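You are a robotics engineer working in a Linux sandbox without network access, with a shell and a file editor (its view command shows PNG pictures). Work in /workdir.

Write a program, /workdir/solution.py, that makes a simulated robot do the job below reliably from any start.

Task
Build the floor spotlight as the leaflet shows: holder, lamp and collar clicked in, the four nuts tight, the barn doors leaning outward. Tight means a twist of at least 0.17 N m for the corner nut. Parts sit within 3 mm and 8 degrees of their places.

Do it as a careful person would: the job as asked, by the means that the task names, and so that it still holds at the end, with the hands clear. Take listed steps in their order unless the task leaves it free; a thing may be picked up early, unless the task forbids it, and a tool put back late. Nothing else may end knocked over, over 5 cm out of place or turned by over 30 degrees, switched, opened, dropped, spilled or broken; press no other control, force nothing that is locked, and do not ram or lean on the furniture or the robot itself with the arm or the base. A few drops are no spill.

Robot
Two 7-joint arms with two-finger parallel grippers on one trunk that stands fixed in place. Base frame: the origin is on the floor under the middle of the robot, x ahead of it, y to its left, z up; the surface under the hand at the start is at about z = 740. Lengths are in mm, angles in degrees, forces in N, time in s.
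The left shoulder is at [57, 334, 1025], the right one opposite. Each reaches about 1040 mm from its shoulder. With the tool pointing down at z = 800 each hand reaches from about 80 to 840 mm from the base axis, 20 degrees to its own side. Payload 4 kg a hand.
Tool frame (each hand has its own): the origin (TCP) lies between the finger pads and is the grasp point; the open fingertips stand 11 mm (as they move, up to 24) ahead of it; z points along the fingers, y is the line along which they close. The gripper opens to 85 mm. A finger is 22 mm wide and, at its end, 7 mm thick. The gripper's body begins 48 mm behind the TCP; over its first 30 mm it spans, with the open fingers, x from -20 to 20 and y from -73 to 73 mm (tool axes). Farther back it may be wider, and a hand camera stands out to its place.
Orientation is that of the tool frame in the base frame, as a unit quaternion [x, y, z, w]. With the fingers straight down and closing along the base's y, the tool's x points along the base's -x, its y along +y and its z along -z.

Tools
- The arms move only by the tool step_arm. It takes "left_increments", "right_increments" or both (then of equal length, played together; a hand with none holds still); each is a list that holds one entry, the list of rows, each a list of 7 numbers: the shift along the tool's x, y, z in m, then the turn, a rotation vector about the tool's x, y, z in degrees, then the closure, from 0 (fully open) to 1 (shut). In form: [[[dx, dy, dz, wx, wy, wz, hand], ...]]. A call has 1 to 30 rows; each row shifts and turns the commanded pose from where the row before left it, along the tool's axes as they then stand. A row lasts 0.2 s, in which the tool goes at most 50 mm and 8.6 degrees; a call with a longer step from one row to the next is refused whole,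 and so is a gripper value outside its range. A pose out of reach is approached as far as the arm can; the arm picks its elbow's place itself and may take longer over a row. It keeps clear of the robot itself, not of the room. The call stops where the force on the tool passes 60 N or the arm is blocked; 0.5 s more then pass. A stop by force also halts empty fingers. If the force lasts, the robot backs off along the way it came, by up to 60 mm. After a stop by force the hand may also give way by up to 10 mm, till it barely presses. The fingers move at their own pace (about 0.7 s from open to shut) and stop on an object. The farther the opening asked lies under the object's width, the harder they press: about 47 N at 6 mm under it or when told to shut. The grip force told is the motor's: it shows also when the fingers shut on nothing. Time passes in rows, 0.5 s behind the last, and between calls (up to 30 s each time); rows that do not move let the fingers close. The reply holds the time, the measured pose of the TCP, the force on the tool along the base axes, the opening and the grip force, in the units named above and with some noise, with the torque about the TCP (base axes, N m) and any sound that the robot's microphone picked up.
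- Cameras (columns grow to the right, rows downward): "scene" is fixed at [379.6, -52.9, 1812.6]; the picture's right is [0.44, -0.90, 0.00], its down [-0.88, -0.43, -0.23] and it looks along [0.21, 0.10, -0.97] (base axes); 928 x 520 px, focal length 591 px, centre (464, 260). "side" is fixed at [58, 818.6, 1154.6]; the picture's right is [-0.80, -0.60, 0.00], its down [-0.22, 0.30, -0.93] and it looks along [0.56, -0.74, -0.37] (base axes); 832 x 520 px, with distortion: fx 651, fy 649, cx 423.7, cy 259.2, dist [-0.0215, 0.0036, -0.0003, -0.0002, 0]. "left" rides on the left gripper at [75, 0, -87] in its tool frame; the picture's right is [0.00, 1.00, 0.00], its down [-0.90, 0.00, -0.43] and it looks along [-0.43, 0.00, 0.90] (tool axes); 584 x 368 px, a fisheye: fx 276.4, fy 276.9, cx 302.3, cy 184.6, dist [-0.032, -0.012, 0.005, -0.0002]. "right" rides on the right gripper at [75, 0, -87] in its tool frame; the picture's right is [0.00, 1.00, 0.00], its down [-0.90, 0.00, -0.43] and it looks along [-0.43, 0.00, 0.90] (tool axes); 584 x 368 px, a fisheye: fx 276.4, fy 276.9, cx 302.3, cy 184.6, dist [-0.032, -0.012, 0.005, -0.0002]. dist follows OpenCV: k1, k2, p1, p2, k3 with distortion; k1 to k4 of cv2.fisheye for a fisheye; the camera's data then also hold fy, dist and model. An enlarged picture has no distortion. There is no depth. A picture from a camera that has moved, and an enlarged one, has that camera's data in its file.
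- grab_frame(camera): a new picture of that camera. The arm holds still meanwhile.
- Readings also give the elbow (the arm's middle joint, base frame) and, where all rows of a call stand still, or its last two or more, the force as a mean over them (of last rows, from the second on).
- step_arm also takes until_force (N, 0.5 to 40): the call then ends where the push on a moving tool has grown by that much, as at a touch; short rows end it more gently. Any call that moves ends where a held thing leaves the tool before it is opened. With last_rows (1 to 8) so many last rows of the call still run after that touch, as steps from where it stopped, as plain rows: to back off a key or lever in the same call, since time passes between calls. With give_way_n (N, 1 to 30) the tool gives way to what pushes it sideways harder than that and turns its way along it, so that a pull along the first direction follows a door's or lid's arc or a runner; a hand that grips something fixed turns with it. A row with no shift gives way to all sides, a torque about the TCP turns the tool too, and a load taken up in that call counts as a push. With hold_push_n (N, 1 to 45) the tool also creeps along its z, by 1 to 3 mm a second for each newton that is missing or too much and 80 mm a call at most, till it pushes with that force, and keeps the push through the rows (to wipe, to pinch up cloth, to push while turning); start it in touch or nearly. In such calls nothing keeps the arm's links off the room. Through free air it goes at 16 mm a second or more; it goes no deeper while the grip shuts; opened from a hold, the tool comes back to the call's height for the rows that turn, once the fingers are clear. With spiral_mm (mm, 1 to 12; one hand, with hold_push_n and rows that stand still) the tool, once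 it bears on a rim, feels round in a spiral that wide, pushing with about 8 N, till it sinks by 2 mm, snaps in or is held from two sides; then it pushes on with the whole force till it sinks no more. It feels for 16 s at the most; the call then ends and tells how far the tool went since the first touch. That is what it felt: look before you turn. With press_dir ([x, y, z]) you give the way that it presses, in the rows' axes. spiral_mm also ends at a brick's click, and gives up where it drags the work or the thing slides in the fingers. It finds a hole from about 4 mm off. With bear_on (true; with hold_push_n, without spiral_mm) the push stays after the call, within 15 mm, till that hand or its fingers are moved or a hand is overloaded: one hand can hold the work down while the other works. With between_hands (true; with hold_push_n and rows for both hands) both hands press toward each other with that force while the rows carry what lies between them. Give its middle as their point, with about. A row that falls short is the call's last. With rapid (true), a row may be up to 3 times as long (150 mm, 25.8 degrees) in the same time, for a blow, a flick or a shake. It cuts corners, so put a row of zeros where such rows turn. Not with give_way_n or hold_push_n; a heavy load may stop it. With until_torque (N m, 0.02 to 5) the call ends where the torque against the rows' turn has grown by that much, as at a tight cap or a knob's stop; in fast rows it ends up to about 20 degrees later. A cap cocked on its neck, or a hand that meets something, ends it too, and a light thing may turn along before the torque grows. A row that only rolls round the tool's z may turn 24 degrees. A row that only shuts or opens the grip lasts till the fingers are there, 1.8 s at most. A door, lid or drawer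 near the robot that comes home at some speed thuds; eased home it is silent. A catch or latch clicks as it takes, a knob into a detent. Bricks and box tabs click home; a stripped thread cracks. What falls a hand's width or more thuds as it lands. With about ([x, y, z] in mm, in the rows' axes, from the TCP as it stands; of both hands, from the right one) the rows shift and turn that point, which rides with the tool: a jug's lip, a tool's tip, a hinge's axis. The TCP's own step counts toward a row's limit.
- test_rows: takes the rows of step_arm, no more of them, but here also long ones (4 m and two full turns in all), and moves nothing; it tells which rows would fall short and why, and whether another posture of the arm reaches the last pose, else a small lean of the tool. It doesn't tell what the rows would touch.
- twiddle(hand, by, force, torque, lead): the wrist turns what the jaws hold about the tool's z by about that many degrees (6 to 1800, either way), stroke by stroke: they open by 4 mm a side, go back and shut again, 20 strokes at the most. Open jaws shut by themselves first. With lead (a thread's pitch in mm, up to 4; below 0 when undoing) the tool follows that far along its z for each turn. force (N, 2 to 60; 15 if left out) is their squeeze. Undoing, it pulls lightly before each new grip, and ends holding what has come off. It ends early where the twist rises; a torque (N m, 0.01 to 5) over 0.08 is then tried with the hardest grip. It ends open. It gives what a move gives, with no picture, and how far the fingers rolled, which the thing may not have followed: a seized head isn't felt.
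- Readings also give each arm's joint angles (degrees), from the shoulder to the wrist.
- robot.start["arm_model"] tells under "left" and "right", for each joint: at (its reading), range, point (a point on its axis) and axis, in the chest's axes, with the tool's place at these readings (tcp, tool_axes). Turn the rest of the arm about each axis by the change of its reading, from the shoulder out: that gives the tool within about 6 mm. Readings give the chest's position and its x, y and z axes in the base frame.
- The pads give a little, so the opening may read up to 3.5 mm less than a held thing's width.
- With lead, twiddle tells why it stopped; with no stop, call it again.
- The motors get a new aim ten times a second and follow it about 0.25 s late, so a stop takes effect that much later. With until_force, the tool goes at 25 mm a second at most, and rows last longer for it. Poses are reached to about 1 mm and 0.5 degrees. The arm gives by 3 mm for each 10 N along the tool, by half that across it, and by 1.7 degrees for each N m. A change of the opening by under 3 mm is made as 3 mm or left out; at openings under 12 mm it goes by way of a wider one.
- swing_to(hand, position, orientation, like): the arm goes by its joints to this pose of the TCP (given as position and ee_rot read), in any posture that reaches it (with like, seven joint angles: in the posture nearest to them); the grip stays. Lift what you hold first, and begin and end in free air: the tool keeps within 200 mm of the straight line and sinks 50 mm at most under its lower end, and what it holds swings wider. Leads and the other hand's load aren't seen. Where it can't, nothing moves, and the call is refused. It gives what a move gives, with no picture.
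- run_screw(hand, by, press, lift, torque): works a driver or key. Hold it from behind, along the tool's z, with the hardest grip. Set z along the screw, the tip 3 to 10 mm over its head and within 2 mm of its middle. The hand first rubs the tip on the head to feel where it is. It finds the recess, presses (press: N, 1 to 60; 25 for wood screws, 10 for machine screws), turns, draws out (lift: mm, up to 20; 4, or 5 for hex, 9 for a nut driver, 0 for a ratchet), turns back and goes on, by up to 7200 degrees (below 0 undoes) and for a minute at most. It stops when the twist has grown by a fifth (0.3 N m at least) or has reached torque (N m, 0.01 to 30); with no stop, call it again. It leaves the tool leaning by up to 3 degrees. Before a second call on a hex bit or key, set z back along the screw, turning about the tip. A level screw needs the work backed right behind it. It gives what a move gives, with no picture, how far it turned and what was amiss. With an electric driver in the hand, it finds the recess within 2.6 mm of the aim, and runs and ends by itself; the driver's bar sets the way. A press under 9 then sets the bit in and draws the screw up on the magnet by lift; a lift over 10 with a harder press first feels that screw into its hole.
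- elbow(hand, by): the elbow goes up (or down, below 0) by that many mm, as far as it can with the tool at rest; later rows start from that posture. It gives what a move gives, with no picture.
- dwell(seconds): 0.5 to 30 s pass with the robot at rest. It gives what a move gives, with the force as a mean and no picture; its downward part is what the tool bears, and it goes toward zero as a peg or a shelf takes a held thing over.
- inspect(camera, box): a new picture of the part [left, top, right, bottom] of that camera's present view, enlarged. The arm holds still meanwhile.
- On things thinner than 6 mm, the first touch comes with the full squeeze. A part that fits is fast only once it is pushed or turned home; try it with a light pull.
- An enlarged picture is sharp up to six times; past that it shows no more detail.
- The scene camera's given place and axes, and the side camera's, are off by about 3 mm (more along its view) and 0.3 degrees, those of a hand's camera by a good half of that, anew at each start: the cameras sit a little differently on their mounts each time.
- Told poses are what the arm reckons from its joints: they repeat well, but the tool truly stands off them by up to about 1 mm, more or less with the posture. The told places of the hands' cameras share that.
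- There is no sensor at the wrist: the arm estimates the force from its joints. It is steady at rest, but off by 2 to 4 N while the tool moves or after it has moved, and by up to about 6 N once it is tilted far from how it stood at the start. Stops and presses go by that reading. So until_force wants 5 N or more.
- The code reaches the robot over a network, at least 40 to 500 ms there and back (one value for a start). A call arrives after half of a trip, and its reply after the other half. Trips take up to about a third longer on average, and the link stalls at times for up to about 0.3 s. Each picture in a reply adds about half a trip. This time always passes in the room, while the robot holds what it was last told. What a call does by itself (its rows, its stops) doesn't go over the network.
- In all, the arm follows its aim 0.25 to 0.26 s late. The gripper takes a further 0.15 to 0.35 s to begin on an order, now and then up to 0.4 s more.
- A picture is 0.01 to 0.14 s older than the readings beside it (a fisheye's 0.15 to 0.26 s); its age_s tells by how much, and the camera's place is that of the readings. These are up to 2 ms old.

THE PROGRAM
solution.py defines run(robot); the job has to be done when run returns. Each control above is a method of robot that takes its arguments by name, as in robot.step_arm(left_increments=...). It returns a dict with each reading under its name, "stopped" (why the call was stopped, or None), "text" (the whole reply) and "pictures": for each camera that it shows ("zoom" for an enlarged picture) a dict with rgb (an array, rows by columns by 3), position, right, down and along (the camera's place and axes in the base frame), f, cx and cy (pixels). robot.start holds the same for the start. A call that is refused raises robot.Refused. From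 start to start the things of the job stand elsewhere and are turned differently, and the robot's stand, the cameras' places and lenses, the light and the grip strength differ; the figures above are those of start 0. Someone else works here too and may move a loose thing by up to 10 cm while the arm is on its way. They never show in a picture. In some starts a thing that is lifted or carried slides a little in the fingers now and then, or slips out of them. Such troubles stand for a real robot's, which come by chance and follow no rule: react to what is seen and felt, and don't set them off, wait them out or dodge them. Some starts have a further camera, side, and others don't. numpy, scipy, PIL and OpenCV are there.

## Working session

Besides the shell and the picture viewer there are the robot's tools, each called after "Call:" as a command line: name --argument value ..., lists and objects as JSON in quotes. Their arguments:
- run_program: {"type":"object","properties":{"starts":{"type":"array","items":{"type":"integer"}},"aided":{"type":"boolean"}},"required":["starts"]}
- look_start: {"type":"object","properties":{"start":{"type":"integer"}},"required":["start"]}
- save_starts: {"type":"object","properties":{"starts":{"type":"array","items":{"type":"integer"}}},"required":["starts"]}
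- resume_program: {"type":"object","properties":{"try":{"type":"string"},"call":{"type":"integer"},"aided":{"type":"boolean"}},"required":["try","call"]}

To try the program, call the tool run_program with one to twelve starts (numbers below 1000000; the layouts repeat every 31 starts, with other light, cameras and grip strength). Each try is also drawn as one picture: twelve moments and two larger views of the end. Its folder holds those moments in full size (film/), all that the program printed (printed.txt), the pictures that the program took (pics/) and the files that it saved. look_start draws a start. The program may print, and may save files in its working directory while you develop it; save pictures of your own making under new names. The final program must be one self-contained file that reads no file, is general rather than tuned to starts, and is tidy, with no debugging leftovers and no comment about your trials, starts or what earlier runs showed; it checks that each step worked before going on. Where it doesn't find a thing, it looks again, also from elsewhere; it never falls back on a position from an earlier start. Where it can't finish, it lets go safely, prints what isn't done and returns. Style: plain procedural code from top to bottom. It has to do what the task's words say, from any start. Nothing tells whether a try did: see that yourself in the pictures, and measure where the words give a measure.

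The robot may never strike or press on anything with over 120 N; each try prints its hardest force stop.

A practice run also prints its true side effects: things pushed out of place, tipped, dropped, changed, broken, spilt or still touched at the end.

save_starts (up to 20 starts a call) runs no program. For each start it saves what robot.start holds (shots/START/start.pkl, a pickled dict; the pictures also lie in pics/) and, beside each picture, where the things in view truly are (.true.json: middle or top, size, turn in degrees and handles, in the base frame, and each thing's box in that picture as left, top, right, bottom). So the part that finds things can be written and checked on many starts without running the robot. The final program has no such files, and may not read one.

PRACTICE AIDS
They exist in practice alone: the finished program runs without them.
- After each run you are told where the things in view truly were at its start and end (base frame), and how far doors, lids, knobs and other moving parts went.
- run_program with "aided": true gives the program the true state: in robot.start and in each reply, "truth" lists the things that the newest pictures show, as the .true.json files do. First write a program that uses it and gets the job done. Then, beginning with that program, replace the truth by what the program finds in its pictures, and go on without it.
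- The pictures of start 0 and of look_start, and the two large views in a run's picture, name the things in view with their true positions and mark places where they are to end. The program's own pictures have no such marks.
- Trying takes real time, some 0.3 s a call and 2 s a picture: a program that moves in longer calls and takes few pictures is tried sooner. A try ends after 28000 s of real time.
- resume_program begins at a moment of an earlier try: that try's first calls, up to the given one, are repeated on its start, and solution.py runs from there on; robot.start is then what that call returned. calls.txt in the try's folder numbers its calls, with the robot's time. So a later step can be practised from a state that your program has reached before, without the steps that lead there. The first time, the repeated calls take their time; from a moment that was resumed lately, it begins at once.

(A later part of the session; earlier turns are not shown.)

```bash
cd /workdir; cat dev/p1_arm.py dev/p2_mesh.py
```

```text
import cv2
import numpy as np
from scipy import ndimage
from scipy.spatial.transform import Rotation

TABLE = 740.0
HANDS = ("left", "right")
SIDE = {"left": 1, "right": -1}
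UPPER_ARM, FOREARM, WRIST_TO_TCP = 420.8, 314.4, 309.5
X, Y, Z = np.eye(3)

state = {}


# ---------------------------------------------------------------- frames (4 x 4, mm and degrees)

def shift(x=0.0, y=0.0, z=0.0):
    frame = np.eye(4)
    frame[:3, 3] = x, y, z
    return frame


def turn(vector):
    frame = np.eye(4)
    frame[:3, :3] = cv2.Rodrigues(np.radians(np.asarray(vector, float)))[0]
    return frame


def turn_x(angle):
    return turn(X * angle)


def turn_y(angle):
    return turn(Y * angle)


def turn_z(angle):
    return turn(Z * angle)


def inv(frame):
    return np.linalg.inv(frame)


def carry(frame, points):
    return np.asarray(points, float) @ frame[:3, :3].T + frame[:3, 3]


def norm(vector):
    return np.linalg.norm(vector, axis=-1)


def unit(vector):
    return vector / np.maximum(norm(vector), 1e-9)[..., None]


def turn_vector(frame):
    return Rotation.from_matrix(frame[:3, :3]).as_rotvec(degrees=True)


def angle_between(a, b):
    return float(np.degrees(np.arctan2(norm(np.cross(a, b)), np.dot(a, b))))


def turn_onto(a, b):
    """The shortest turn that takes direction a to direction b."""
    return turn(unit(np.cross(a, b)) * angle_between(a, b))


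def placed(frame, position):
    frame = frame.copy()
    frame[:3, 3] = position
    return frame


def heading(vector):
    return float(np.degrees(np.arctan2(vector[1], vector[0])))


def wrap(angle):
    return (angle + 180) % 360 - 180


DOWN = turn_y(180)


# ---------------------------------------------------------------- the arms

def call(control, **arguments):
    reply = getattr(state["robot"], control)(**arguments)
    state["readings"].update(reply)
    return reply


def reading(hand, name):
    return np.array(state["readings"][hand + "_" + name], float)


def tool(hand):
    frame = shift(*reading(hand, "position"))
    frame[:3, :3] = Rotation.from_quat(reading(hand, "ee_rot")).as_matrix()
    return frame


def joints_for(hand, poses):
    """Swing and lift of the shoulder, bend of the elbow, and roll, pitch and spin of the wrist,
    with the elbow straight up. A wrist out of reach gives a bend of 0."""
    wrist = poses[..., :3, 3] - WRIST_TO_TCP * poses[..., :3, 2] - state["shoulder"][hand]
    length = norm(wrist)
    swing = np.arctan2(wrist[..., 1], wrist[..., 0])
    bend = np.arccos(np.clip((length ** 2 - UPPER_ARM ** 2 - FOREARM ** 2) / (2 * UPPER_ARM * FOREARM), -1, 1))
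    lift = np.arccos(wrist[..., 2] / length) - np.arctan2(FOREARM * np.sin(bend), UPPER_ARM + FOREARM * np.cos(bend))
    local = np.swapaxes(links("ZY", swing, lift + bend), -1, -2) @ poses[..., :3, :3]
    roll = (np.arctan2(local[..., 1, 2], local[..., 0, 2]) + np.pi / 2) % np.pi - np.pi / 2
    pitch = np.arctan2(local[..., 0, 2] * np.cos(roll) + local[..., 1, 2] * np.sin(roll), local[..., 2, 2])
    rest = np.swapaxes(links("ZY", roll, pitch), -1, -2) @ local
    return np.degrees(np.stack([swing, lift, bend, roll, pitch, np.arctan2(-rest[..., 1, 0], -rest[..., 0, 0])], -1))


def links(axes, *angles):
    angles = np.stack(angles, -1)
    return Rotation.from_euler(axes, angles.reshape(-1, len(axes))).as_matrix().reshape(*angles.shape[:-1], 3, 3)


def pose_for(hand, joints):
    swing, lift, bend, roll, pitch, spin = np.radians(joints)
    upper, fore, pose = links("ZY", swing, lift), links("ZY", swing, lift + bend), np.eye(4)
    pose[:3, :3] = fore @ links("ZYZ", roll, pitch, spin + np.pi)
    return placed(pose, state["shoulder"][hand] + UPPER_ARM * upper[:, 2] + FOREARM * fore[:, 2] + WRIST_TO_TCP * pose[:3, 2])


def strain(hand, poses):
    """How awkward the poses are for the arm: 0 when easy, infinite when out of reach."""
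    swing, lift, bend, _, pitch, spin = np.moveaxis(joints_for(hand, poses), -1, 0)
    margins = np.stack([(bend - 12) / 20, (135 - bend) / 20, (113 - np.abs(pitch)) / 10, (145 - np.abs(spin)) / 50,
                        (lift - 3) / 15, (swing * SIDE[hand] + 70) / 20])
    return np.where((margins > 0).all(0), (np.clip(1 - margins, 0, None) ** 2).sum(0), np.inf)


def between(start, end, count):
    """Poses along the straight way from start to end, the start left out."""
    vector = turn_vector(inv(start) @ end)
    return [placed(start @ turn(vector * part), start[:3, 3] * (1 - part) + end[:3, 3] * part)
            for part in np.arange(1, count + 1) / count]


def rows_between(start, end, stride=46.0):
    return max(norm(end[:3, 3] - start[:3, 3]) / stride, norm(turn_vector(inv(start) @ end)) / 8)


def straight(start, end, stride=46.0):
    return between(start, end, int(rows_between(start, end, stride)) + 1)


def follow(hand, poses, **options):
    """Plays the poses as rows, and keeps the pose that the arm aims at in step with its readings. Returns the last reply."""
    for first in range(0, len(poses), 30):
        rows = []
        for pose in poses[first:first + 30]:
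            step = inv(state["aim"][hand]) @ pose
            rows.append([float(value) for value in (*step[:3, 3] / 1000, *turn_vector(step), state["closure"][hand])])
            state["aim"][hand] = pose
        reply = call("step_arm", **{hand + "_increments": [rows]}, **options)
        miss, ended = norm(state["aim"][hand][:3, 3] - tool(hand)[:3, 3]), reply["stopped"] or "hold_push_n" in options
        state["aim"][hand] = tool(hand) if ended or miss > 1.8 else between(state["aim"][hand], tool(hand), 2)[0]
        if ended or miss > 15:
            break
    return reply


def line(hand, pose, stride=46.0, **options):
    return follow(hand, straight(state["aim"][hand], pose, stride), **options)


def set_grip(hand, width):
    state["closure"][hand] = float(np.clip(1 - width / 85, 0, 1))
    follow(hand, [state["aim"][hand]])
    return float(reading(hand, "grip_width"))


def swing(hand, pose):
    like = np.insert(joints_for(hand, pose), 2, 0) * [-SIDE[hand], 1, 1, 1, SIDE[hand], 1, SIDE[hand]]
    reply = call("swing_to", hand=hand, position=pose[:3, 3].tolist(), like=like.tolist(),
                 orientation=Rotation.from_matrix(pose[:3, :3]).as_quat().tolist())
    state["aim"][hand] = tool(hand) if reply["stopped"] else pose


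def arc(hand, start, end):
    """Poses from start to end along which the joints turn evenly, the wrist's spin unwinding as it must."""
    first, last = joints_for(hand, start), joints_for(hand, end)
    actual = reading(hand, "joint angles")[6] * SIDE[hand]
    first[5] = actual + wrap(first[5] - actual) if abs(first[5]) > 145 else first[5]
    fine = [pose_for(hand, joints) for joints in np.linspace(first, last, 25)]
    lengths = np.cumsum([0] + [rows_between(a, b) for a, b in zip(fine, fine[1:])])
    parts = np.interp(np.linspace(0, lengths[-1], int(lengths[-1]) + 2), lengths, np.linspace(0, 1, 25))
    return [pose_for(hand, first + (last - first) * part) for part in parts[1:-1]] + [end]


# ---------------------------------------------------------------- solids and their edges

def loft(rings, ends=True):
    """Faces of a solid whose cross-sections are the rings (anticlockwise, from the bottom up)."""
    faces = [np.array([low[index - 1], low[index], high[index], high[index - 1]])
             for low, high in zip(rings, rings[1:]) for index in range(len(low))]
    return faces + ([rings[0][::-1], rings[-1]] if ends else [])


def prism(outline, bottom, top):
    return loft([np.array([(x, y, z) for x, y in outline], float) for z in (bottom, top)])


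def box(x0, x1, y0, y1, z0, z1):
    return prism([(x0, y0), (x1, y0), (x1, y1), (x0, y1)], z0, z1)


def lathe(profile, sides=32):
    """A turned solid from (radius, height) pairs; a profile that ends where it began gives a tube."""
    angles = (np.arange(sides) + 0.5) * 2 * np.pi / sides
    circle = np.c_[np.cos(angles), np.sin(angles), np.zeros(sides)] / (np.cos(np.pi / 4) if sides == 4 else 1)
    return loft([circle * radius + Z * height for radius, height in profile], profile[0] != profile[-1])


def moved(frame, faces):
    return [carry(frame, face) for face in faces]


def round_about(faces, count=4):
    return [face for index in range(count) for face in moved(turn_z(360 * index / count), faces)]


def shape_of(faces, spacing=2.0):
    """Points along the edges of the faces, with the normals that meet there, and the faces as triangles."""
    normals = [unit(np.cross(face, np.roll(face, -1, 0)).sum(0)) for face in faces]
    open_edges, points = {}, []
    for face, normal in zip(faces, normals):
        for a, b in zip(face, np.roll(face, -1, 0)):
            key_a, key_b = tuple(a.round(3)), tuple(b.round(3))
            other = open_edges.pop((key_b, key_a), None)
            if other is None:
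                open_edges[key_a, key_b] = normal
            elif other @ normal < 0.9999:
                count = int(norm(b - a) / spacing + 0.47) or 1
                points += [(a + (b - a) * (index + 0.5) / count, unit(b - a), normal, other) for index in range(count)]
    points = np.array(points)
    triangles, facing = map(np.array, zip(*[((face[0], face[index], face[index + 1]), normal)
                                            for face, normal in zip(faces, normals) for index in range(1, len(face) - 1)]))
    areas = np.clip((np.cross(triangles[:, 1] - triangles[:, 0], triangles[:, 2] - triangles[:, 0]) * facing).sum(1), 0, None) / 2
    chance = np.random.default_rng(0)
    picked = chance.choice(len(areas), int(np.clip(areas.sum() / 16, 300, 2500)), p=areas / areas.sum())
    skin = (triangles[picked] * chance.dirichlet((1, 1, 1), len(picked))[..., None]).sum(1)
    return {"points": points[:, 0], "tangents": points[:, 1], "normals": points[:, 2:], "triangles": triangles,
            "sharp": (points[:, 2] * points[:, 3]).sum(1) < 0.85, "facing": facing, "skin": skin}


def middle_of(shape):
    return (shape["points"].min(0) + shape["points"].max(0)) / 2


def radius_of(shape):
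    return norm(shape["points"] - middle_of(shape)).max()


def hidden(eye, points, shape):
    """Which points (in the shape's frame) the shape hides from the eye."""
    corners = (shape["triangles"] - eye).astype(np.float32)
    corners = corners[(corners[:, 0] * shape["facing"]).sum(1) < 0]
    if not len(corners) or not len(points):
        return np.zeros(len(points), bool)
    rays = (points - eye).astype(np.float32)
    planes = [np.cross(corners[:, index], corners[:, (index + 1) % 3]) for index in range(3)]
    sides = [rays @ plane.T for plane in planes]
    volume = (planes[0] * corners[:, 2]).sum(1)
    inside = (sides[0] <= 0) & (sides[1] <= 0) & (sides[2] <= 0)
    nearer = (sides[0] + sides[1] + sides[2]) * (1 - 0.4 / norm(rays))[:, None] < volume
    return (inside & nearer).any(1)


def visible_edges(shape, pose, picture, blockers=(), most=900):
    """Indices of the edge points that the picture can show."""
    eye = carry(inv(pose), picture["pose"][:3, 3])
    front = np.einsum("ijk,ik->ij", shape["normals"], eye - shape["points"]) > 0
    chosen = np.flatnonzero(np.where(shape["sharp"], front.any(1), front[:, 0] != front[:, 1]))
    pixels = project(picture, carry(pose, shape["points"][chosen]))
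    height, width = picture["image"].shape[:2]
    chosen = chosen[((pixels > 4) & (pixels < (width - 5, height - 5))).all(1)]
    chosen = chosen[::len(chosen) // most + 1]
    lifted = shape["points"] + 0.06 * shape["normals"].sum(1)
    for other, other_pose in ((shape, pose), *blockers):
        into = inv(other_pose)
        chosen = chosen[~hidden(carry(into, picture["pose"][:3, 3]), carry(into @ pose, lifted[chosen]), other)]
    return chosen


# ---------------------------------------------------------------- fitting a shape to pictures

def camera_pose(data):
    frame = shift(*data["position"])
    frame[:3, :3] = Rotation.from_matrix(np.c_[data["right"], data["down"], data["along"]]).as_matrix()
    return frame


def as_picture(data, correction=np.eye(4)):
    return {"image": cv2.GaussianBlur(data["rgb"].astype(np.float32), (0, 0), 0.9), "f": data["f"],
            "centre": np.array([data["cx"], data["cy"]]) - 0.5, "pose": camera_pose(data) @ correction}


def project(picture, points):
    local = carry(inv(picture["pose"]), points)
    return picture["f"] * local[..., :2] / np.maximum(local[..., 2:], 1.0) + picture["centre"]


def sample(image, pixels):
    flat = pixels.reshape(len(pixels), -1, 2).astype(np.float32)
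    values = cv2.remap(image, flat, None, cv2.INTER_LINEAR, borderMode=cv2.BORDER_REPLICATE)
    return values.reshape(*pixels.shape[:-1], -1)


def measure_edges(picture, points, tangents, reach):
    """For each edge point: the offsets (mm) and strengths of the picture's edges beside it,
    and the direction in space along which the offsets count."""
    pixels = project(picture, points)
    along = project(picture, points + tangents * 0.1) - pixels
    rays = points - picture["pose"][:3, 3]
    sideways = unit(np.cross(rays, tangents))
    foreshortened = norm(np.cross(unit(rays), tangents)) < 0.25
    along = unit(along)
    across = along[:, ::-1] * (-1, 1)
    scale = ((project(picture, points + sideways * 0.1) - pixels) * across).sum(1) * 10
    steps = int(reach * np.median(np.abs(scale))) + 4
    offsets = np.arange(-steps, steps + 1)
    spots = pixels[:, None, None] + offsets[None, :, None, None] * across[:, None, None] \
        + np.array([-2.5, 0, 2.5])[None, None, :, None] * along[:, None, None]
    profile = sample(picture["image"], spots).mean(2)
    slope = norm(profile[:, 2:] - profile[:, :-2])
    before, here, after = slope[:, :-2], slope[:, 1:-1], slope[:, 2:]
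    contrast = (here - 1.5) / (profile[:, 2:-2].mean(2) + 25)
    strength = np.where((here > before) & (here >= after), np.clip(contrast, 0, None), 0)
    strength = strength ** 2 / (strength ** 2 + 0.07 ** 2) * ~foreshortened[:, None]
    place = offsets[2:-2] + 0.5 * (after - before) / np.maximum(2 * here - before - after, 1e-6)
    best = np.argsort(-strength, axis=1)[:, :5]
    found = np.take_along_axis(np.clip(place, -steps, steps), best, 1) / np.where(np.abs(scale) < 1e-3, 1, scale)[:, None]
    return found, np.take_along_axis(strength, best, 1), sideways


def nudged(pose, pivot, change):
    """The pose shifted by change[:3] and turned about the pivot by change[3:], in base axes."""
    return shift(*(pivot + change[:3])) @ turn(change[3:]) @ shift(*-pivot) @ pose


def fit(shape, pose, pictures, play, blockers=(), widths=(1.5, 0.7, 0.3), axes=np.eye(3), prior=None):
    """Moves the pose till the shape's edges lie on the pictures' edges.

    play: how far the pose is expected to lie off the prior, along and about the given axes (mm, degrees).
    Returns the pose and the share of the edges that were found."""
    prior = pose if prior is None else prior
    middle = middle_of(shape)
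    basis = np.kron(np.eye(2), axes)
    stiffness = basis @ np.diag(1 / np.square(play)) @ basis.T
    score = 0.0
    for width in widths:
        pivot, parts = carry(pose, middle), []
        for picture in pictures:
            chosen = visible_edges(shape, pose, picture, blockers)
            if len(chosen) > 5:
                points = carry(pose, shape["points"][chosen])
                found, strength, sideways = measure_edges(picture, points, shape["tangents"][chosen] @ pose[:3, :3].T, 3 * width)
                grain = norm(points - picture["pose"][:3, 3]) / picture["f"]
                parts.append((found, strength, np.c_[sideways, np.radians(np.cross(points - pivot, sideways))], grain))
        if not parts:
            return pose, 0.0
        found, strength, jacobian, grain = (np.concatenate(column) for column in zip(*parts))
        strayed = np.r_[pivot - carry(prior, middle), turn_vector(pose @ inv(prior))]
        change = np.zeros(6)
        for spread in np.geomspace(width, width * 0.45, 6):
            spreads = np.hypot(spread, 0.5 * grain)[:, None]
            misses = found - (jacobian @ change)[:, None]
            likely = strength * np.exp(-0.5 * (misses / spreads) ** 2)
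            weights = likely / (likely.sum(1, keepdims=True) + 0.15) / (8 * spreads ** 2)
            normal = jacobian.T @ (jacobian * weights.sum(1, keepdims=True))
            change = np.linalg.solve(normal + stiffness, jacobian.T @ (weights * found).sum(1) - stiffness @ strayed)
        pose = nudged(pose, pivot, change)
        misses = (found - (jacobian @ change)[:, None]) / np.hypot(0.3, 0.8 * grain)[:, None]
        score = float((strength * np.exp(-0.5 * misses ** 2)).max(1).mean())
    return pose, score
```

```bash
cd /workdir; cat dev/p3_parts.py dev/p4_find.py
```

```text
# ---------------------------------------------------------------- the things on the table

FLOOR, POST_TOP, STUD = 33.6, 114.0, 47.5
LEAN = 24.2


def ring_at(radius, height, sides=24):
    """A thin band that stands for the mouth of a hole."""
    return lathe([(radius, height - 0.01), (radius, height + 0.01)], sides)


def chassis_faces():
    post = prism([(38, 38), (43, 38), (43, 43), (47.1, 43), (47.1, 38), (52, 38), (52, 52), (38, 52), (38, 47.1),
                  (43.02, 47.1), (43.02, 43.02), (38, 43.02)], FLOOR, POST_TOP)
    stud = moved(shift(STUD, STUD), lathe([(2.95, POST_TOP), (2.95, 130.5), (1.85, 132)], 12))
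    yoke = box(52.1, 55.9, -13, 13, FLOOR, 66) + box(57, 60.7, -15, 15, 8, 69.7) \
        + moved(shift(z=53.6) @ turn_y(90), lathe([(14.4, 65), (14.4, 77.8)], 16))
    return box(-85, 85, -70, 70, 0, 8) + box(-52, 52, -52, 52, 30, FLOOR) + round_about(post + stud) \
        + round_about(yoke, 2) + lathe([(5.2, FLOOR), (5.2, 38.3), (3.4, 39.5)], 16)


def rack_faces(half_width, height):
    cheeks = [box(-half_width, half_width, y, y + 6, 6, height) for slot in SLOTS for y in (slot - 8.1, slot + 2.1)]
    return box(-half_width - 0.05, half_width + 0.05, -89, 89, 0, 6) + sum(cheeks, [])


def oblong(x, y0, y1, z):
    return np.array([(-x, y0, z), (x, y0, z), (x, y1, z), (-x, y1, z)], float)


def collar_faces():
    slot_floor = oblong(15.7, 32.62, 38.1, 10)
    pocket = loft([slot_floor, oblong(18.5, 32.6, 41, 8), oblong(18.5, 32.6, 41, 24.6),
                   oblong(15.7, 32.62, 38.1, 24.6), slot_floor], ends=False)
    return lathe([(29.8, 0), (32.6, 0), (32.6, 24.6), (29.8, 24.6), (29.8, 0)], 4) + round_about(pocket)


def leaf_faces():
    """The origin lies in the bend; the tab points down and the blade leans toward +y."""
    blade = prism([(-17.6, 0), (17.6, 0), (27, 9.2), (34, 44.6), (-34, 44.6), (-27, 9.2)], -1.3, 1.3)
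    tab = loft([oblong(14, -0.25, 1.85, -15.7), oblong(15, -1.25, 2.85, -14), oblong(15, -1.25, 2.85, 0.5)])
    return moved(turn_x(90 - LEAN), blade) + tab


SLOTS = (-63, -21, 21, 63)
PANEL = box(-42.3, 42.3, -1.5, 1.5, 0, 79)
FACES = {
    "leaflet": moved(turn_y(28.2), box(0, 4, -208, 208, 0, 316) + box(-0.5, 0, -190, -106, 11, 83)),
    "chassis": chassis_faces(),
    "stocked rack": rack_faces(35, 30) + sum((moved(shift(0, slot, 6), PANEL) for slot in SLOTS), []),
    "panel rack": rack_faces(35, 30),
    "leaf rack": rack_faces(25, 20.5),
    "mount": box(-56, 56, -56, 56, 0, 7.8) + box(-28.8, 28.8, -28.8, 28.8, 7.8, 13.7) + ring_at(24.1, 13.7, 32)
    + round_about(moved(shift(STUD, STUD), ring_at(3.9, 7.8, 12))),
    "collar": collar_faces(),
    "filter": box(-28.8, 28.8, -28.8, 28.8, 0, 4) + box(-10, 10, -27.5, -23.5, 4, 24) + ring_at(22.6, 4, 32),
    "ring": lathe([(22, 0), (24, 0), (25, 1), (25, 3.8), (28, 3.8), (28, 20), (22, 20), (22, 0)]),
    "reflector": lathe([(12.7, 0), (17, 0), (28, 21.5), (28, 30), (25.4, 30), (25.4, 22.5), (12.7, 2), (12.7, 0)]),
    "lens": lathe([(22, 0), (23, 1), (23, 7), (27, 7), (27, 19), (22.4, 19), (22.4, 17)]),
    "block": box(-17, 17, -17, 17, 0, 14) + ring_at(7.4, 14, 16),
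    "rest": round_about(box(26, 34, -49, 49, 0, 8), 2) + box(-26, 26, -5, 5, 0, 5),
    "holder": lathe([(5.5, 5), (5.5, 0), (12, 0), (12, 24), (7.1, 24), (7.1, 13)], 24),
    "nut": lathe([(3.2, 0), (6.5, 0), (6.5, 4), (11.2, 4), (11.2, 14), (3.2, 14), (3.2, 0)], 24),
    "lamp": lathe([(5.5, 0), (6.5, 1), (6.5, 16), (7.5, 16), (7.5, 38), (1.8, 43)], 24),
    "louvred panel": PANEL,
    "plain panel": PANEL,
    "leaf": leaf_faces(),
}

# Ranges of brightness, of red over blue and of red over green, as logarithms measured against the table.
GLARE = [((0.18, 2), (-0.1, 1), (-0.05, 0.15))]
DARK = [((-3, -0.35), (-0.15, 0.06), (-0.08, 0.06))]
WOOD = [((-1.5, 0.3), (0.3, 1.4), (0.1, 0.4))]
BRASS = [((-1.4, 0.5), (0.25, 3), (0.0, 0.4))] + GLARE
ORANGE = [((-1.5, 0.4), (0.5, 4), (0.38, 1.2))]
YELLOW = [((-0.5, 0.6), (0.25, 2), (-0.05, 0.14))]
TEAL = [((-2.5, 0.3), (-2, -0.25), (-2, -0.2))]
GLASS = [((-0.1, 0.6), (-0.2, -0.06), (-0.1, 0))] + GLARE
CREAM = [((-0.3, 0.6), (0.1, 0.35), (0, 0.1))] + GLARE
STEEL = [((-0.8, -0.25), (-0.1, 0.02), (-0.05, 0.03))] + GLARE
BARE = [((-0.15, 0.15), (-0.04, 0.04), (-0.04, 0.04))]


def kind_of(colour, fold, count=1, lies=(np.eye(4),), yaws=None, lift=0.0, least=0.4, loose=True):
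    """fold: how many like sides the thing has about its z, 0 for a round thing; lies: how it is apt to lie."""
    return {"colour": colour, "fold": fold or 1, "round": not fold, "count": count, "lies": lies, "lift": lift,
            "yaws": yaws or (360 / fold if fold else 0), "least": least, "loose": loose}


KINDS = {
    "leaflet": kind_of(ORANGE, 1, lies=(turn_z(-75),), yaws=150, least=0.2, loose=False),
    "chassis": kind_of(DARK, 2, least=0.27),
    "leaf rack": kind_of(WOOD, 2, least=0.2, loose=False),
    "stocked rack": kind_of(WOOD, 2, least=0.2, loose=False),
    "panel rack": kind_of(WOOD, 2, least=0.2, loose=False),
    "collar": kind_of(DARK, 4, least=0.5),
    "mount": kind_of(DARK, 4, lift=6),
    "filter": kind_of(ORANGE, 1),
    "lens": kind_of(GLASS, 0),
    "ring": kind_of(DARK, 0, least=0.58),
    "reflector": kind_of(STEEL, 0),
    "leaf": kind_of(DARK, 1, 4, (turn_x(90 + LEAN), turn_x(-73)), least=0.7),
    "block": kind_of(WOOD, 4, least=0.5, loose=False),
    "rest": kind_of(WOOD, 2, loose=False),
    "lamp": kind_of(YELLOW, 0, lies=(turn_x(90),), yaws=360, least=0.38),
    "holder": kind_of(CREAM, 0),
    "nut": kind_of(BRASS, 0, 4),
    "louvred panel": kind_of(DARK, 2, 2, (turn_x(90),), 180, least=0.6),
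    "plain panel": kind_of(TEAL, 2, 2, (turn_x(90),), 180),
}


def painted(kind, shape):
    """Adds the points that bear the thing's telling colour, and the one among them by which it is sought."""
    x, y, z = shape["skin"].T
    paint = shape["skin"][{"chassis": z < 8.1, "lamp": z > 18, "stocked rack": (z < 30) & (np.abs(x) < 36),
                           "filter": np.hypot(x, y) > 24}.get(kind, z < np.inf)][:110]
    if kind == "leaflet":
        paint = carry(turn_y(28.2), [(-1, side + 8 * np.cos(angle), 46 + 8 * np.sin(angle)) for side in (-148, 158) for angle in range(9)])
    bare = paint if kind in ("leaf", "lamp") else paint[~hidden(Z * 2000, paint, shape)]
    return {**shape, "paint": paint, "anchor": bare[norm(bare - ((78, 62, 8) if kind == "chassis" else bare.mean(0))).argmin()]}


SHAPES = {kind: painted(kind, shape_of(faces)) for kind, faces in FACES.items()}



def step_of(kind, host, seat, entry, yaws=(0,), clicks=False):
    """host: the part that guides this one; entry: how far above its seat it first meets the host."""
    return [{"kind": kind, "host": host, "seat": turn_z(yaw) @ seat, "entry": entry, "clicks": clicks} for yaw in yaws]


# The steps of the leaflet, each with its part's seat on the chassis.
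STEPS = step_of("holder", "chassis", shift(z=FLOOR), 6, clicks=True) \
    + step_of("reflector", "chassis", shift(z=FLOOR), 24) \
    + step_of("lamp", "chassis", shift(z=FLOOR + 13), 11, clicks=True) \
    + step_of("ring", "reflector", shift(z=FLOOR + 26.2), 4) \
    + step_of("louvred panel", "chassis", shift(0, 45.05, FLOOR), 80.5, (0, 180)) \
    + step_of("plain panel", "chassis", shift(0, 45.05, FLOOR), 80.5, (90, 270)) \
    + step_of("mount", "chassis", shift(z=POST_TOP), 18) \
    + step_of("nut", "chassis", shift(STUD, STUD, POST_TOP + 7.8), 10.2, (0, 90, 180, 270)) \
    + step_of("lens", "mount", shift(z=POST_TOP + 6.7), 7) \
    + step_of("collar", "mount", shift(z=POST_TOP + 7.8), 6, clicks=True) \
    + step_of("filter", "collar", shift(z=POST_TOP + 25.7), 7) \
    + step_of("leaf", "collar", shift(0, 34.55, POST_TOP + 33.5), 14.6, (0, 90, 180, 270))


# ---------------------------------------------------------------- searching a picture for a shape

def plan_view(pictures, low, high, grain):
    """The pictures of one camera, laid together as if it looked straight down on that part of the table."""
    eye, (width, height) = pictures[0]["pose"][:3, 3], (np.subtract(high, low) / grain).astype(int)
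    image = np.zeros((height, width, 3), np.float32)
    onto_table = np.array([[grain, 0, low[0]], [0, -grain, high[1]], [0, 0, TABLE], [0, 0, 1]])
    for picture in pictures:
        lens = np.array([[picture["f"], 0, picture["centre"][0]], [0, picture["f"], picture["centre"][1]], [0, 0, 1]])
        blurred = cv2.GaussianBlur(picture["image"], (0, 0), 0.3 * grain * picture["f"] / (eye[2] - TABLE))
        cv2.warpPerspective(blurred, lens @ inv(picture["pose"])[:3] @ onto_table, (width, height), image,
                            cv2.WARP_INVERSE_MAP | cv2.INTER_LINEAR, cv2.BORDER_TRANSPARENT)
    return {"image": image, "pose": shift(*eye) @ turn_x(180), "f": (eye[2] - TABLE) / grain, "grain": grain,
            "centre": np.array([eye[0] - low[0], high[1] - eye[1]]) / grain}


def at_height(view, pixel, height):
    ray = view["pose"][:3, :3] @ np.append((pixel - view["centre"]) / view["f"], 1)
    return view["pose"][:3, 3] + ray * (height - view["pose"][2, 3]) / ray[2]


def tints_of(view):
    """Brightness, red over blue and red over green, as logarithms and measured against the table around."""
    image, stride = view["image"] + 4, int(15 / view["grain"])
    small = image[stride // 2::stride, stride // 2::stride].copy()
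    small = small[tuple(ndimage.distance_transform_edt(small.max(2) < 5, return_distances=False, return_indices=True))]
    table = cv2.blur(ndimage.percentile_filter(small, 75, size=(23, 23, 1)), (5, 5))
    red, green, blue = np.moveaxis(np.log(image / cv2.resize(table, image.shape[1::-1])), 2, 0)
    return (red + green + blue) / 3, red - blue, red - green


def likeness(tints, colour):
    return np.max([np.prod([np.clip(1 - np.maximum(low - tint, tint - high) / soft, 0, 1)
                            for tint, (low, high), soft in zip(tints, ranges, (0.15, 0.06, 0.05))], 0) for ranges in colour], 0)


def edge_layers(image):
    """How much of an edge there is at each pixel, for each of eight directions."""
    logs = np.log(image + 25)
    dx, dy = cv2.Sobel(logs, -1, 1, 0, scale=1 / 8), cv2.Sobel(logs, -1, 0, 1, scale=1 / 8)
    doubled = np.dstack([(dx * dx - dy * dy).sum(2), 2 * (dx * dy).sum(2)])
    power = norm(doubled)
    return [np.clip(doubled @ np.float32((np.cos(angle), np.sin(angle))) / (power + 1e-9), 0, 1) ** 2 * power / (power + 0.05 ** 2)
            for angle in np.arange(8) * np.pi / 4]


def stacked(layers, paint, spread):
    layers = np.array([cv2.blur(cv2.dilate(layer, np.ones((spread, spread))), (3, 3)) for layer in layers])
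    return np.vstack([*(layers - 0.6 * layers.mean(0)) * 1.2, paint])


def visible_paint(shape, pose, view):
    return shape["paint"][~hidden(carry(inv(pose), view["pose"][:3, 3]), shape["paint"], shape)]


def scores_at(shape, pose, view, stack, offsets, aspects):
    """How well the view shows the shape at the pose, shifted across the view by each of the offsets (pixels).
    aspects remembers which points show from which side."""
    seen = inv(view["pose"]) @ pose
    side = tuple(np.round(unit(seen[:3, 3] @ seen[:3, :3]) * 7))
    if side not in aspects:
        chosen, paint = visible_edges(shape, pose, view, most=130), visible_paint(shape, pose, view)
        edges = shape["points"][chosen]
        aspects[side] = len(edges), np.vstack([edges + shape["tangents"][chosen], edges, paint, shape["anchor"]])
    count, points = aspects[side]
    if count < 8 or len(points) < 2 * count + 2:
        return np.zeros(len(offsets))
    local = np.float32(carry(seen, points))
    pixels = local[:, :2] / local[:, 2:] * np.float32(view["f"]) + np.float32(view["centre"])
    along, pixels, scale = pixels[:count] - pixels[count:2 * count], pixels[count:], local[-1, 2] / local[count:, 2]
    size = cv2.contourArea(cv2.convexHull(pixels)) ** 0.25
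    pixels[:count, 1] += np.round(np.arctan2(along[:, 0], -along[:, 1]) * 8 / np.pi) % 8 * len(view["image"])
    pixels[count:, 1] += 8 * len(view["image"])
    columns, rows = (offsets[:, (axis, 2)] @ np.array([scale, pixels[:, axis]]) for axis in (0, 1))
    weights = np.float32(np.repeat((0.65 / count, 0.35 / (len(pixels) - count)), (count, len(pixels) - count)))
    return (cv2.remap(stack, columns, rows, cv2.INTER_NEAREST) @ weights - 0.3) * size


def slack_of(kind):
    return float(np.clip(radius_of(SHAPES[kind]) / 16, 1.5, 5))


def search(kind, lies, view, layers, paint, region):
    """Poses, the likeliest first, at which the view may show the thing with its anchor in the region."""
    shape, stride = SHAPES[kind], round(slack_of(kind) / view["grain"])
    stack, found = stacked(layers, paint, stride | 1), []
    count, labels = cv2.connectedComponents(np.uint8(region[::stride, ::stride]))
    for label in range(1, count):
        spots = np.argwhere(labels == label)[:, ::-1] * stride
        cells = (spots - spots.min(0)) // min(250 / view["grain"], 170 * stride) @ (1, 100)
        for cell in np.unique(cells):
            here, aspects = spots[cells == cell], {}
            middle = here.mean(0)
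            offsets = np.float32(np.c_[here - middle, np.ones(len(here))])
            for lie in lies:
                anchor = carry(lie, shape["anchor"])
                scores = scores_at(shape, shift(*at_height(view, middle, anchor[2]) - anchor) @ lie, view, stack, offsets, aspects)
                found += [(scores[index], here[index], anchor, lie) for index in np.argsort(-scores)[:1 + 150 // len(lies)]]
    return [shift(*at_height(view, best, anchor[2]) - anchor) @ lie
            for score, best, anchor, lie in sorted(found, key=lambda item: -item[0])[:600] if score > 0]


def resting(kind, frame, lift=0.0):
    return shift(z=TABLE + lift - carry(frame, SHAPES[kind]["points"])[:, 2].min()) @ frame


def usual_lies(kind):
    step = np.degrees(1.6 * slack_of(kind) / radius_of(SHAPES[kind]))
    return [resting(kind, turn_z(yaw) @ lie, KINDS[kind]["lift"])
            for lie in KINDS[kind]["lies"] for yaw in np.arange(0, KINDS[kind]["yaws"] + 1e-3, step)]


def any_lies(kind):
    index = np.arange(9 if KINDS[kind]["round"] else 100) + 0.5
    slopes = np.degrees(np.arccos(1 - 2 * index / len(index)))
    return [resting(kind, turn_z(yaw) @ turn_x(slope) @ turn_z(137.5 * spin), 3)
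            for spin, slope in zip(index, slopes) for yaw in range(0, 360, 12)]


def apart(kind, first, second):
    """The farthest that a point of the thing lies from where any of its like would lie at the other pose."""
    points = SHAPES[kind]["points"][::7] * ((0, 0, 1) if KINDS[kind]["round"] else 1)
    return min(norm(carry(first @ same, points) - carry(second, points)).max() for same in symmetries(kind))


def symmetries(kind):
    return [turn_z(360 * index / KINDS[kind]["fold"]) for index in range(KINDS[kind]["fold"])]


def silhouette(shape, pose, view):
    mask = np.zeros(view["image"].shape[:2], np.uint8)
    for triangle in project(view, carry(pose, shape["triangles"])):
        cv2.fillConvexPoly(mask, np.int32(triangle.round()), 1)
    return cv2.dilate(mask, np.ones((3, 3))) > 0


def showing(pictures, kind, pose):
    points = carry(pose, SHAPES[kind]["points"][::9])
    return [picture for picture in pictures
            if (np.abs(project(picture, points) / picture["image"].shape[1::-1] - 0.5) < 0.5).all(1).any()]


def solids(near, reach, without=()):
    """Shape and pose of the known things about a point."""
    return [(SHAPES[thing["kind"]], thing["pose"]) for thing in state["things"]
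            if not any(thing is other for other in without)
            and norm(centre_of(thing) - near) < reach + radius_of(SHAPES[thing["kind"]])]


def centre_of(thing):
    return carry(thing["pose"], middle_of(SHAPES[thing["kind"]]))


def rating(kind, pose, score, view, paint):
    spots = project(view, carry(pose, visible_paint(SHAPES[kind], pose, view)))
    if len(spots) < 3:
        return 0.0
    narrow = min(cv2.minAreaRect(np.float32(spots))[1]) * view["grain"]
    return score * np.sqrt(sample(paint, spots[None]).mean() * (min(1, narrow / 16) if kind == "leaf" else 1))


def distinct(kind, poses, most):
    kept = []
    for pose in poses:
        if len(kept) < most and all(apart(kind, pose, other) > min(5 * slack_of(kind), 12) for other in kept):
            kept.append(pose)
    return kept


def blobs(paint, slack, most):
    """The thickest patches of a colour, somewhat widened."""
    count, labels = cv2.connectedComponents(cv2.dilate(np.uint8(cv2.blur(paint, (3, 3)) > 0.5), np.ones((int(2 * slack) | 1,) * 2)))
    weights = np.bincount(labels.ravel(), cv2.distanceTransform(np.uint8(paint > 0.5), cv2.DIST_L2, 3).ravel() ** 2)[1:]
    return np.isin(labels, np.argsort(-weights)[:most] + 1)


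def table_of(view, tints):
    """The outline of the bare, bright surface that lies before the robot."""
    (left, top), (right, bottom) = project(view, [(450, 500, TABLE), (850, -200, TABLE)]).astype(int)
    green = view["image"][..., 1]
    bare = (likeness(tints, BARE) > 0.5) & (green > 0.6 * np.percentile(green[top:bottom, left:right], 70))
    labels = cv2.connectedComponents(cv2.erode(np.uint8(bare), np.ones((3, 3))))[1]
    table = labels == np.bincount(labels[top:bottom, left:right].ravel(), minlength=2)[1:].argmax() + 1
    return cv2.convexHull(cv2.findNonZero(np.uint8(table)))[:, 0]


def covered(thing, view, tints):
    """The pixels that a known thing accounts for. Parts may lie on the bare wooden things."""
    mask = silhouette(SHAPES[thing["kind"]], thing["pose"], view)
    return mask & (likeness(tints, WOOD) > 0.3) if KINDS[thing["kind"]]["colour"] is WOOD else mask


def of_kind(kind):
    return [thing for thing in state["things"] if thing["kind"] == kind]


def stocked_rack(pose, view, tints):
    """The rack and the panels in its slots; the two bluest are the plain ones."""
    poses = [pose @ shift(0, slot, 6) for slot in SLOTS]
    top = [(x, y, z) for x in range(-30, 31, 5) for y in (-1, 0, 1) for z in (70, 78)]
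    order = np.argsort([sample(tints[2], project(view, carry(panel, top))[None]).mean() for panel in poses])
    return [{"kind": "panel rack", "pose": pose}] + [
        {"kind": "plain panel" if rank < 2 else "louvred panel", "pose": poses[index]} for rank, index in enumerate(order)]


def find_missing(pictures, view, tints, free, usual, least=None):
    """Adds what the free part of the view shows of the things not known: as they are apt to lie, or lying any way."""
    layers = edge_layers(view["image"])
    for thing in state["things"]:
        free = free & ~covered(thing, view, tints)
    for kind, facts in KINDS.items():
        wanted = facts["count"] - len(of_kind("panel rack" if kind == "stocked rack" else kind))
        if not wanted or least and not facts["loose"] or kind == "chassis" and not usual:
            continue
        shape, slack, paint = SHAPES[kind], slack_of(kind), likeness(tints, facts["colour"]) * free
        region = blobs(paint, slack, 4 * wanted + 6 if usual else wanted + 1)
        poses = search(kind, usual_lies(kind) if usual else any_lies(kind), view, layers, paint, region)
        play = (5, 5, 5 if facts["lift"] else 0.5, 0.5, 0.5, 5) if usual else (5, 5, 2, 8, 8, 8)
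        fitted = [fit(shape, pose, showing(pictures, kind, pose), play, solids(pose[:3, 3], radius_of(shape)), (slack, slack / 2, 0.5))
                  for pose in distinct(kind, poses, (6 + 5 * wanted) * (1 if usual else 3))]
        fitted = [item for item in fitted if all(kind != other or norm(item[0][:3, 3] - place) > 25 for other, place in state["refuted"])]
        for _ in range(wanted if fitted else 0):
            ratings = [rating(kind, pose, score, view, paint) for pose, score in fitted]
            if max(ratings) < (least or facts["least"]):
                break
            pose = fitted[np.argmax(ratings)][0]
            new = stocked_rack(pose, view, tints) if kind == "stocked rack" else [{"kind": kind, "pose": pose, "unsure": bool(least)}]
            state["things"] += new
            for thing in new:
                free = free & ~covered(thing, view, tints)
            paint = paint * free


def within(outline, view, margin=0):
    """The pixels that show the inside of an outline on the table, widened by the margin, but not the leaflet's shadow."""
    pixels = np.int32(project(view, np.c_[outline, np.full(len(outline), TABLE)]))
    mask = cv2.fillConvexPoly(np.zeros(view["image"].shape[:2], np.uint8), pixels, 1)
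    mask = cv2.dilate(mask, np.ones((int(2 * margin / view["grain"]) | 1,) * 2)) * (view["image"].max(2) > 0)
    for leaflet in of_kind("leaflet"):
        shadow = np.int32(project(view, carry(leaflet["pose"], [(-8, -220, 0), (-8, 220, 0), (900, 320, 0), (900, -320, 0)])))
        cv2.fillConvexPoly(mask, shadow, 0)
    return mask > 0


def missing():
    return [kind for kind, facts in KINDS.items() if facts["loose"] and len(of_kind(kind)) < facts["count"]]


def read_table(pictures, view):
    """Seeks what is missing in ever less usual places and poses."""
    tints = tints_of(view)
    if "table" not in state:
        state["table"] = np.float32([at_height(view, pixel, TABLE)[:2] for pixel in table_of(view, tints)])
    for margin, usual, least in ((0, True, None), (0, False, 0.5), (50, True, 0.45)):
        if missing() or not least:
            find_missing(pictures, view, tints, within(state["table"], view, margin), usual, least)
```

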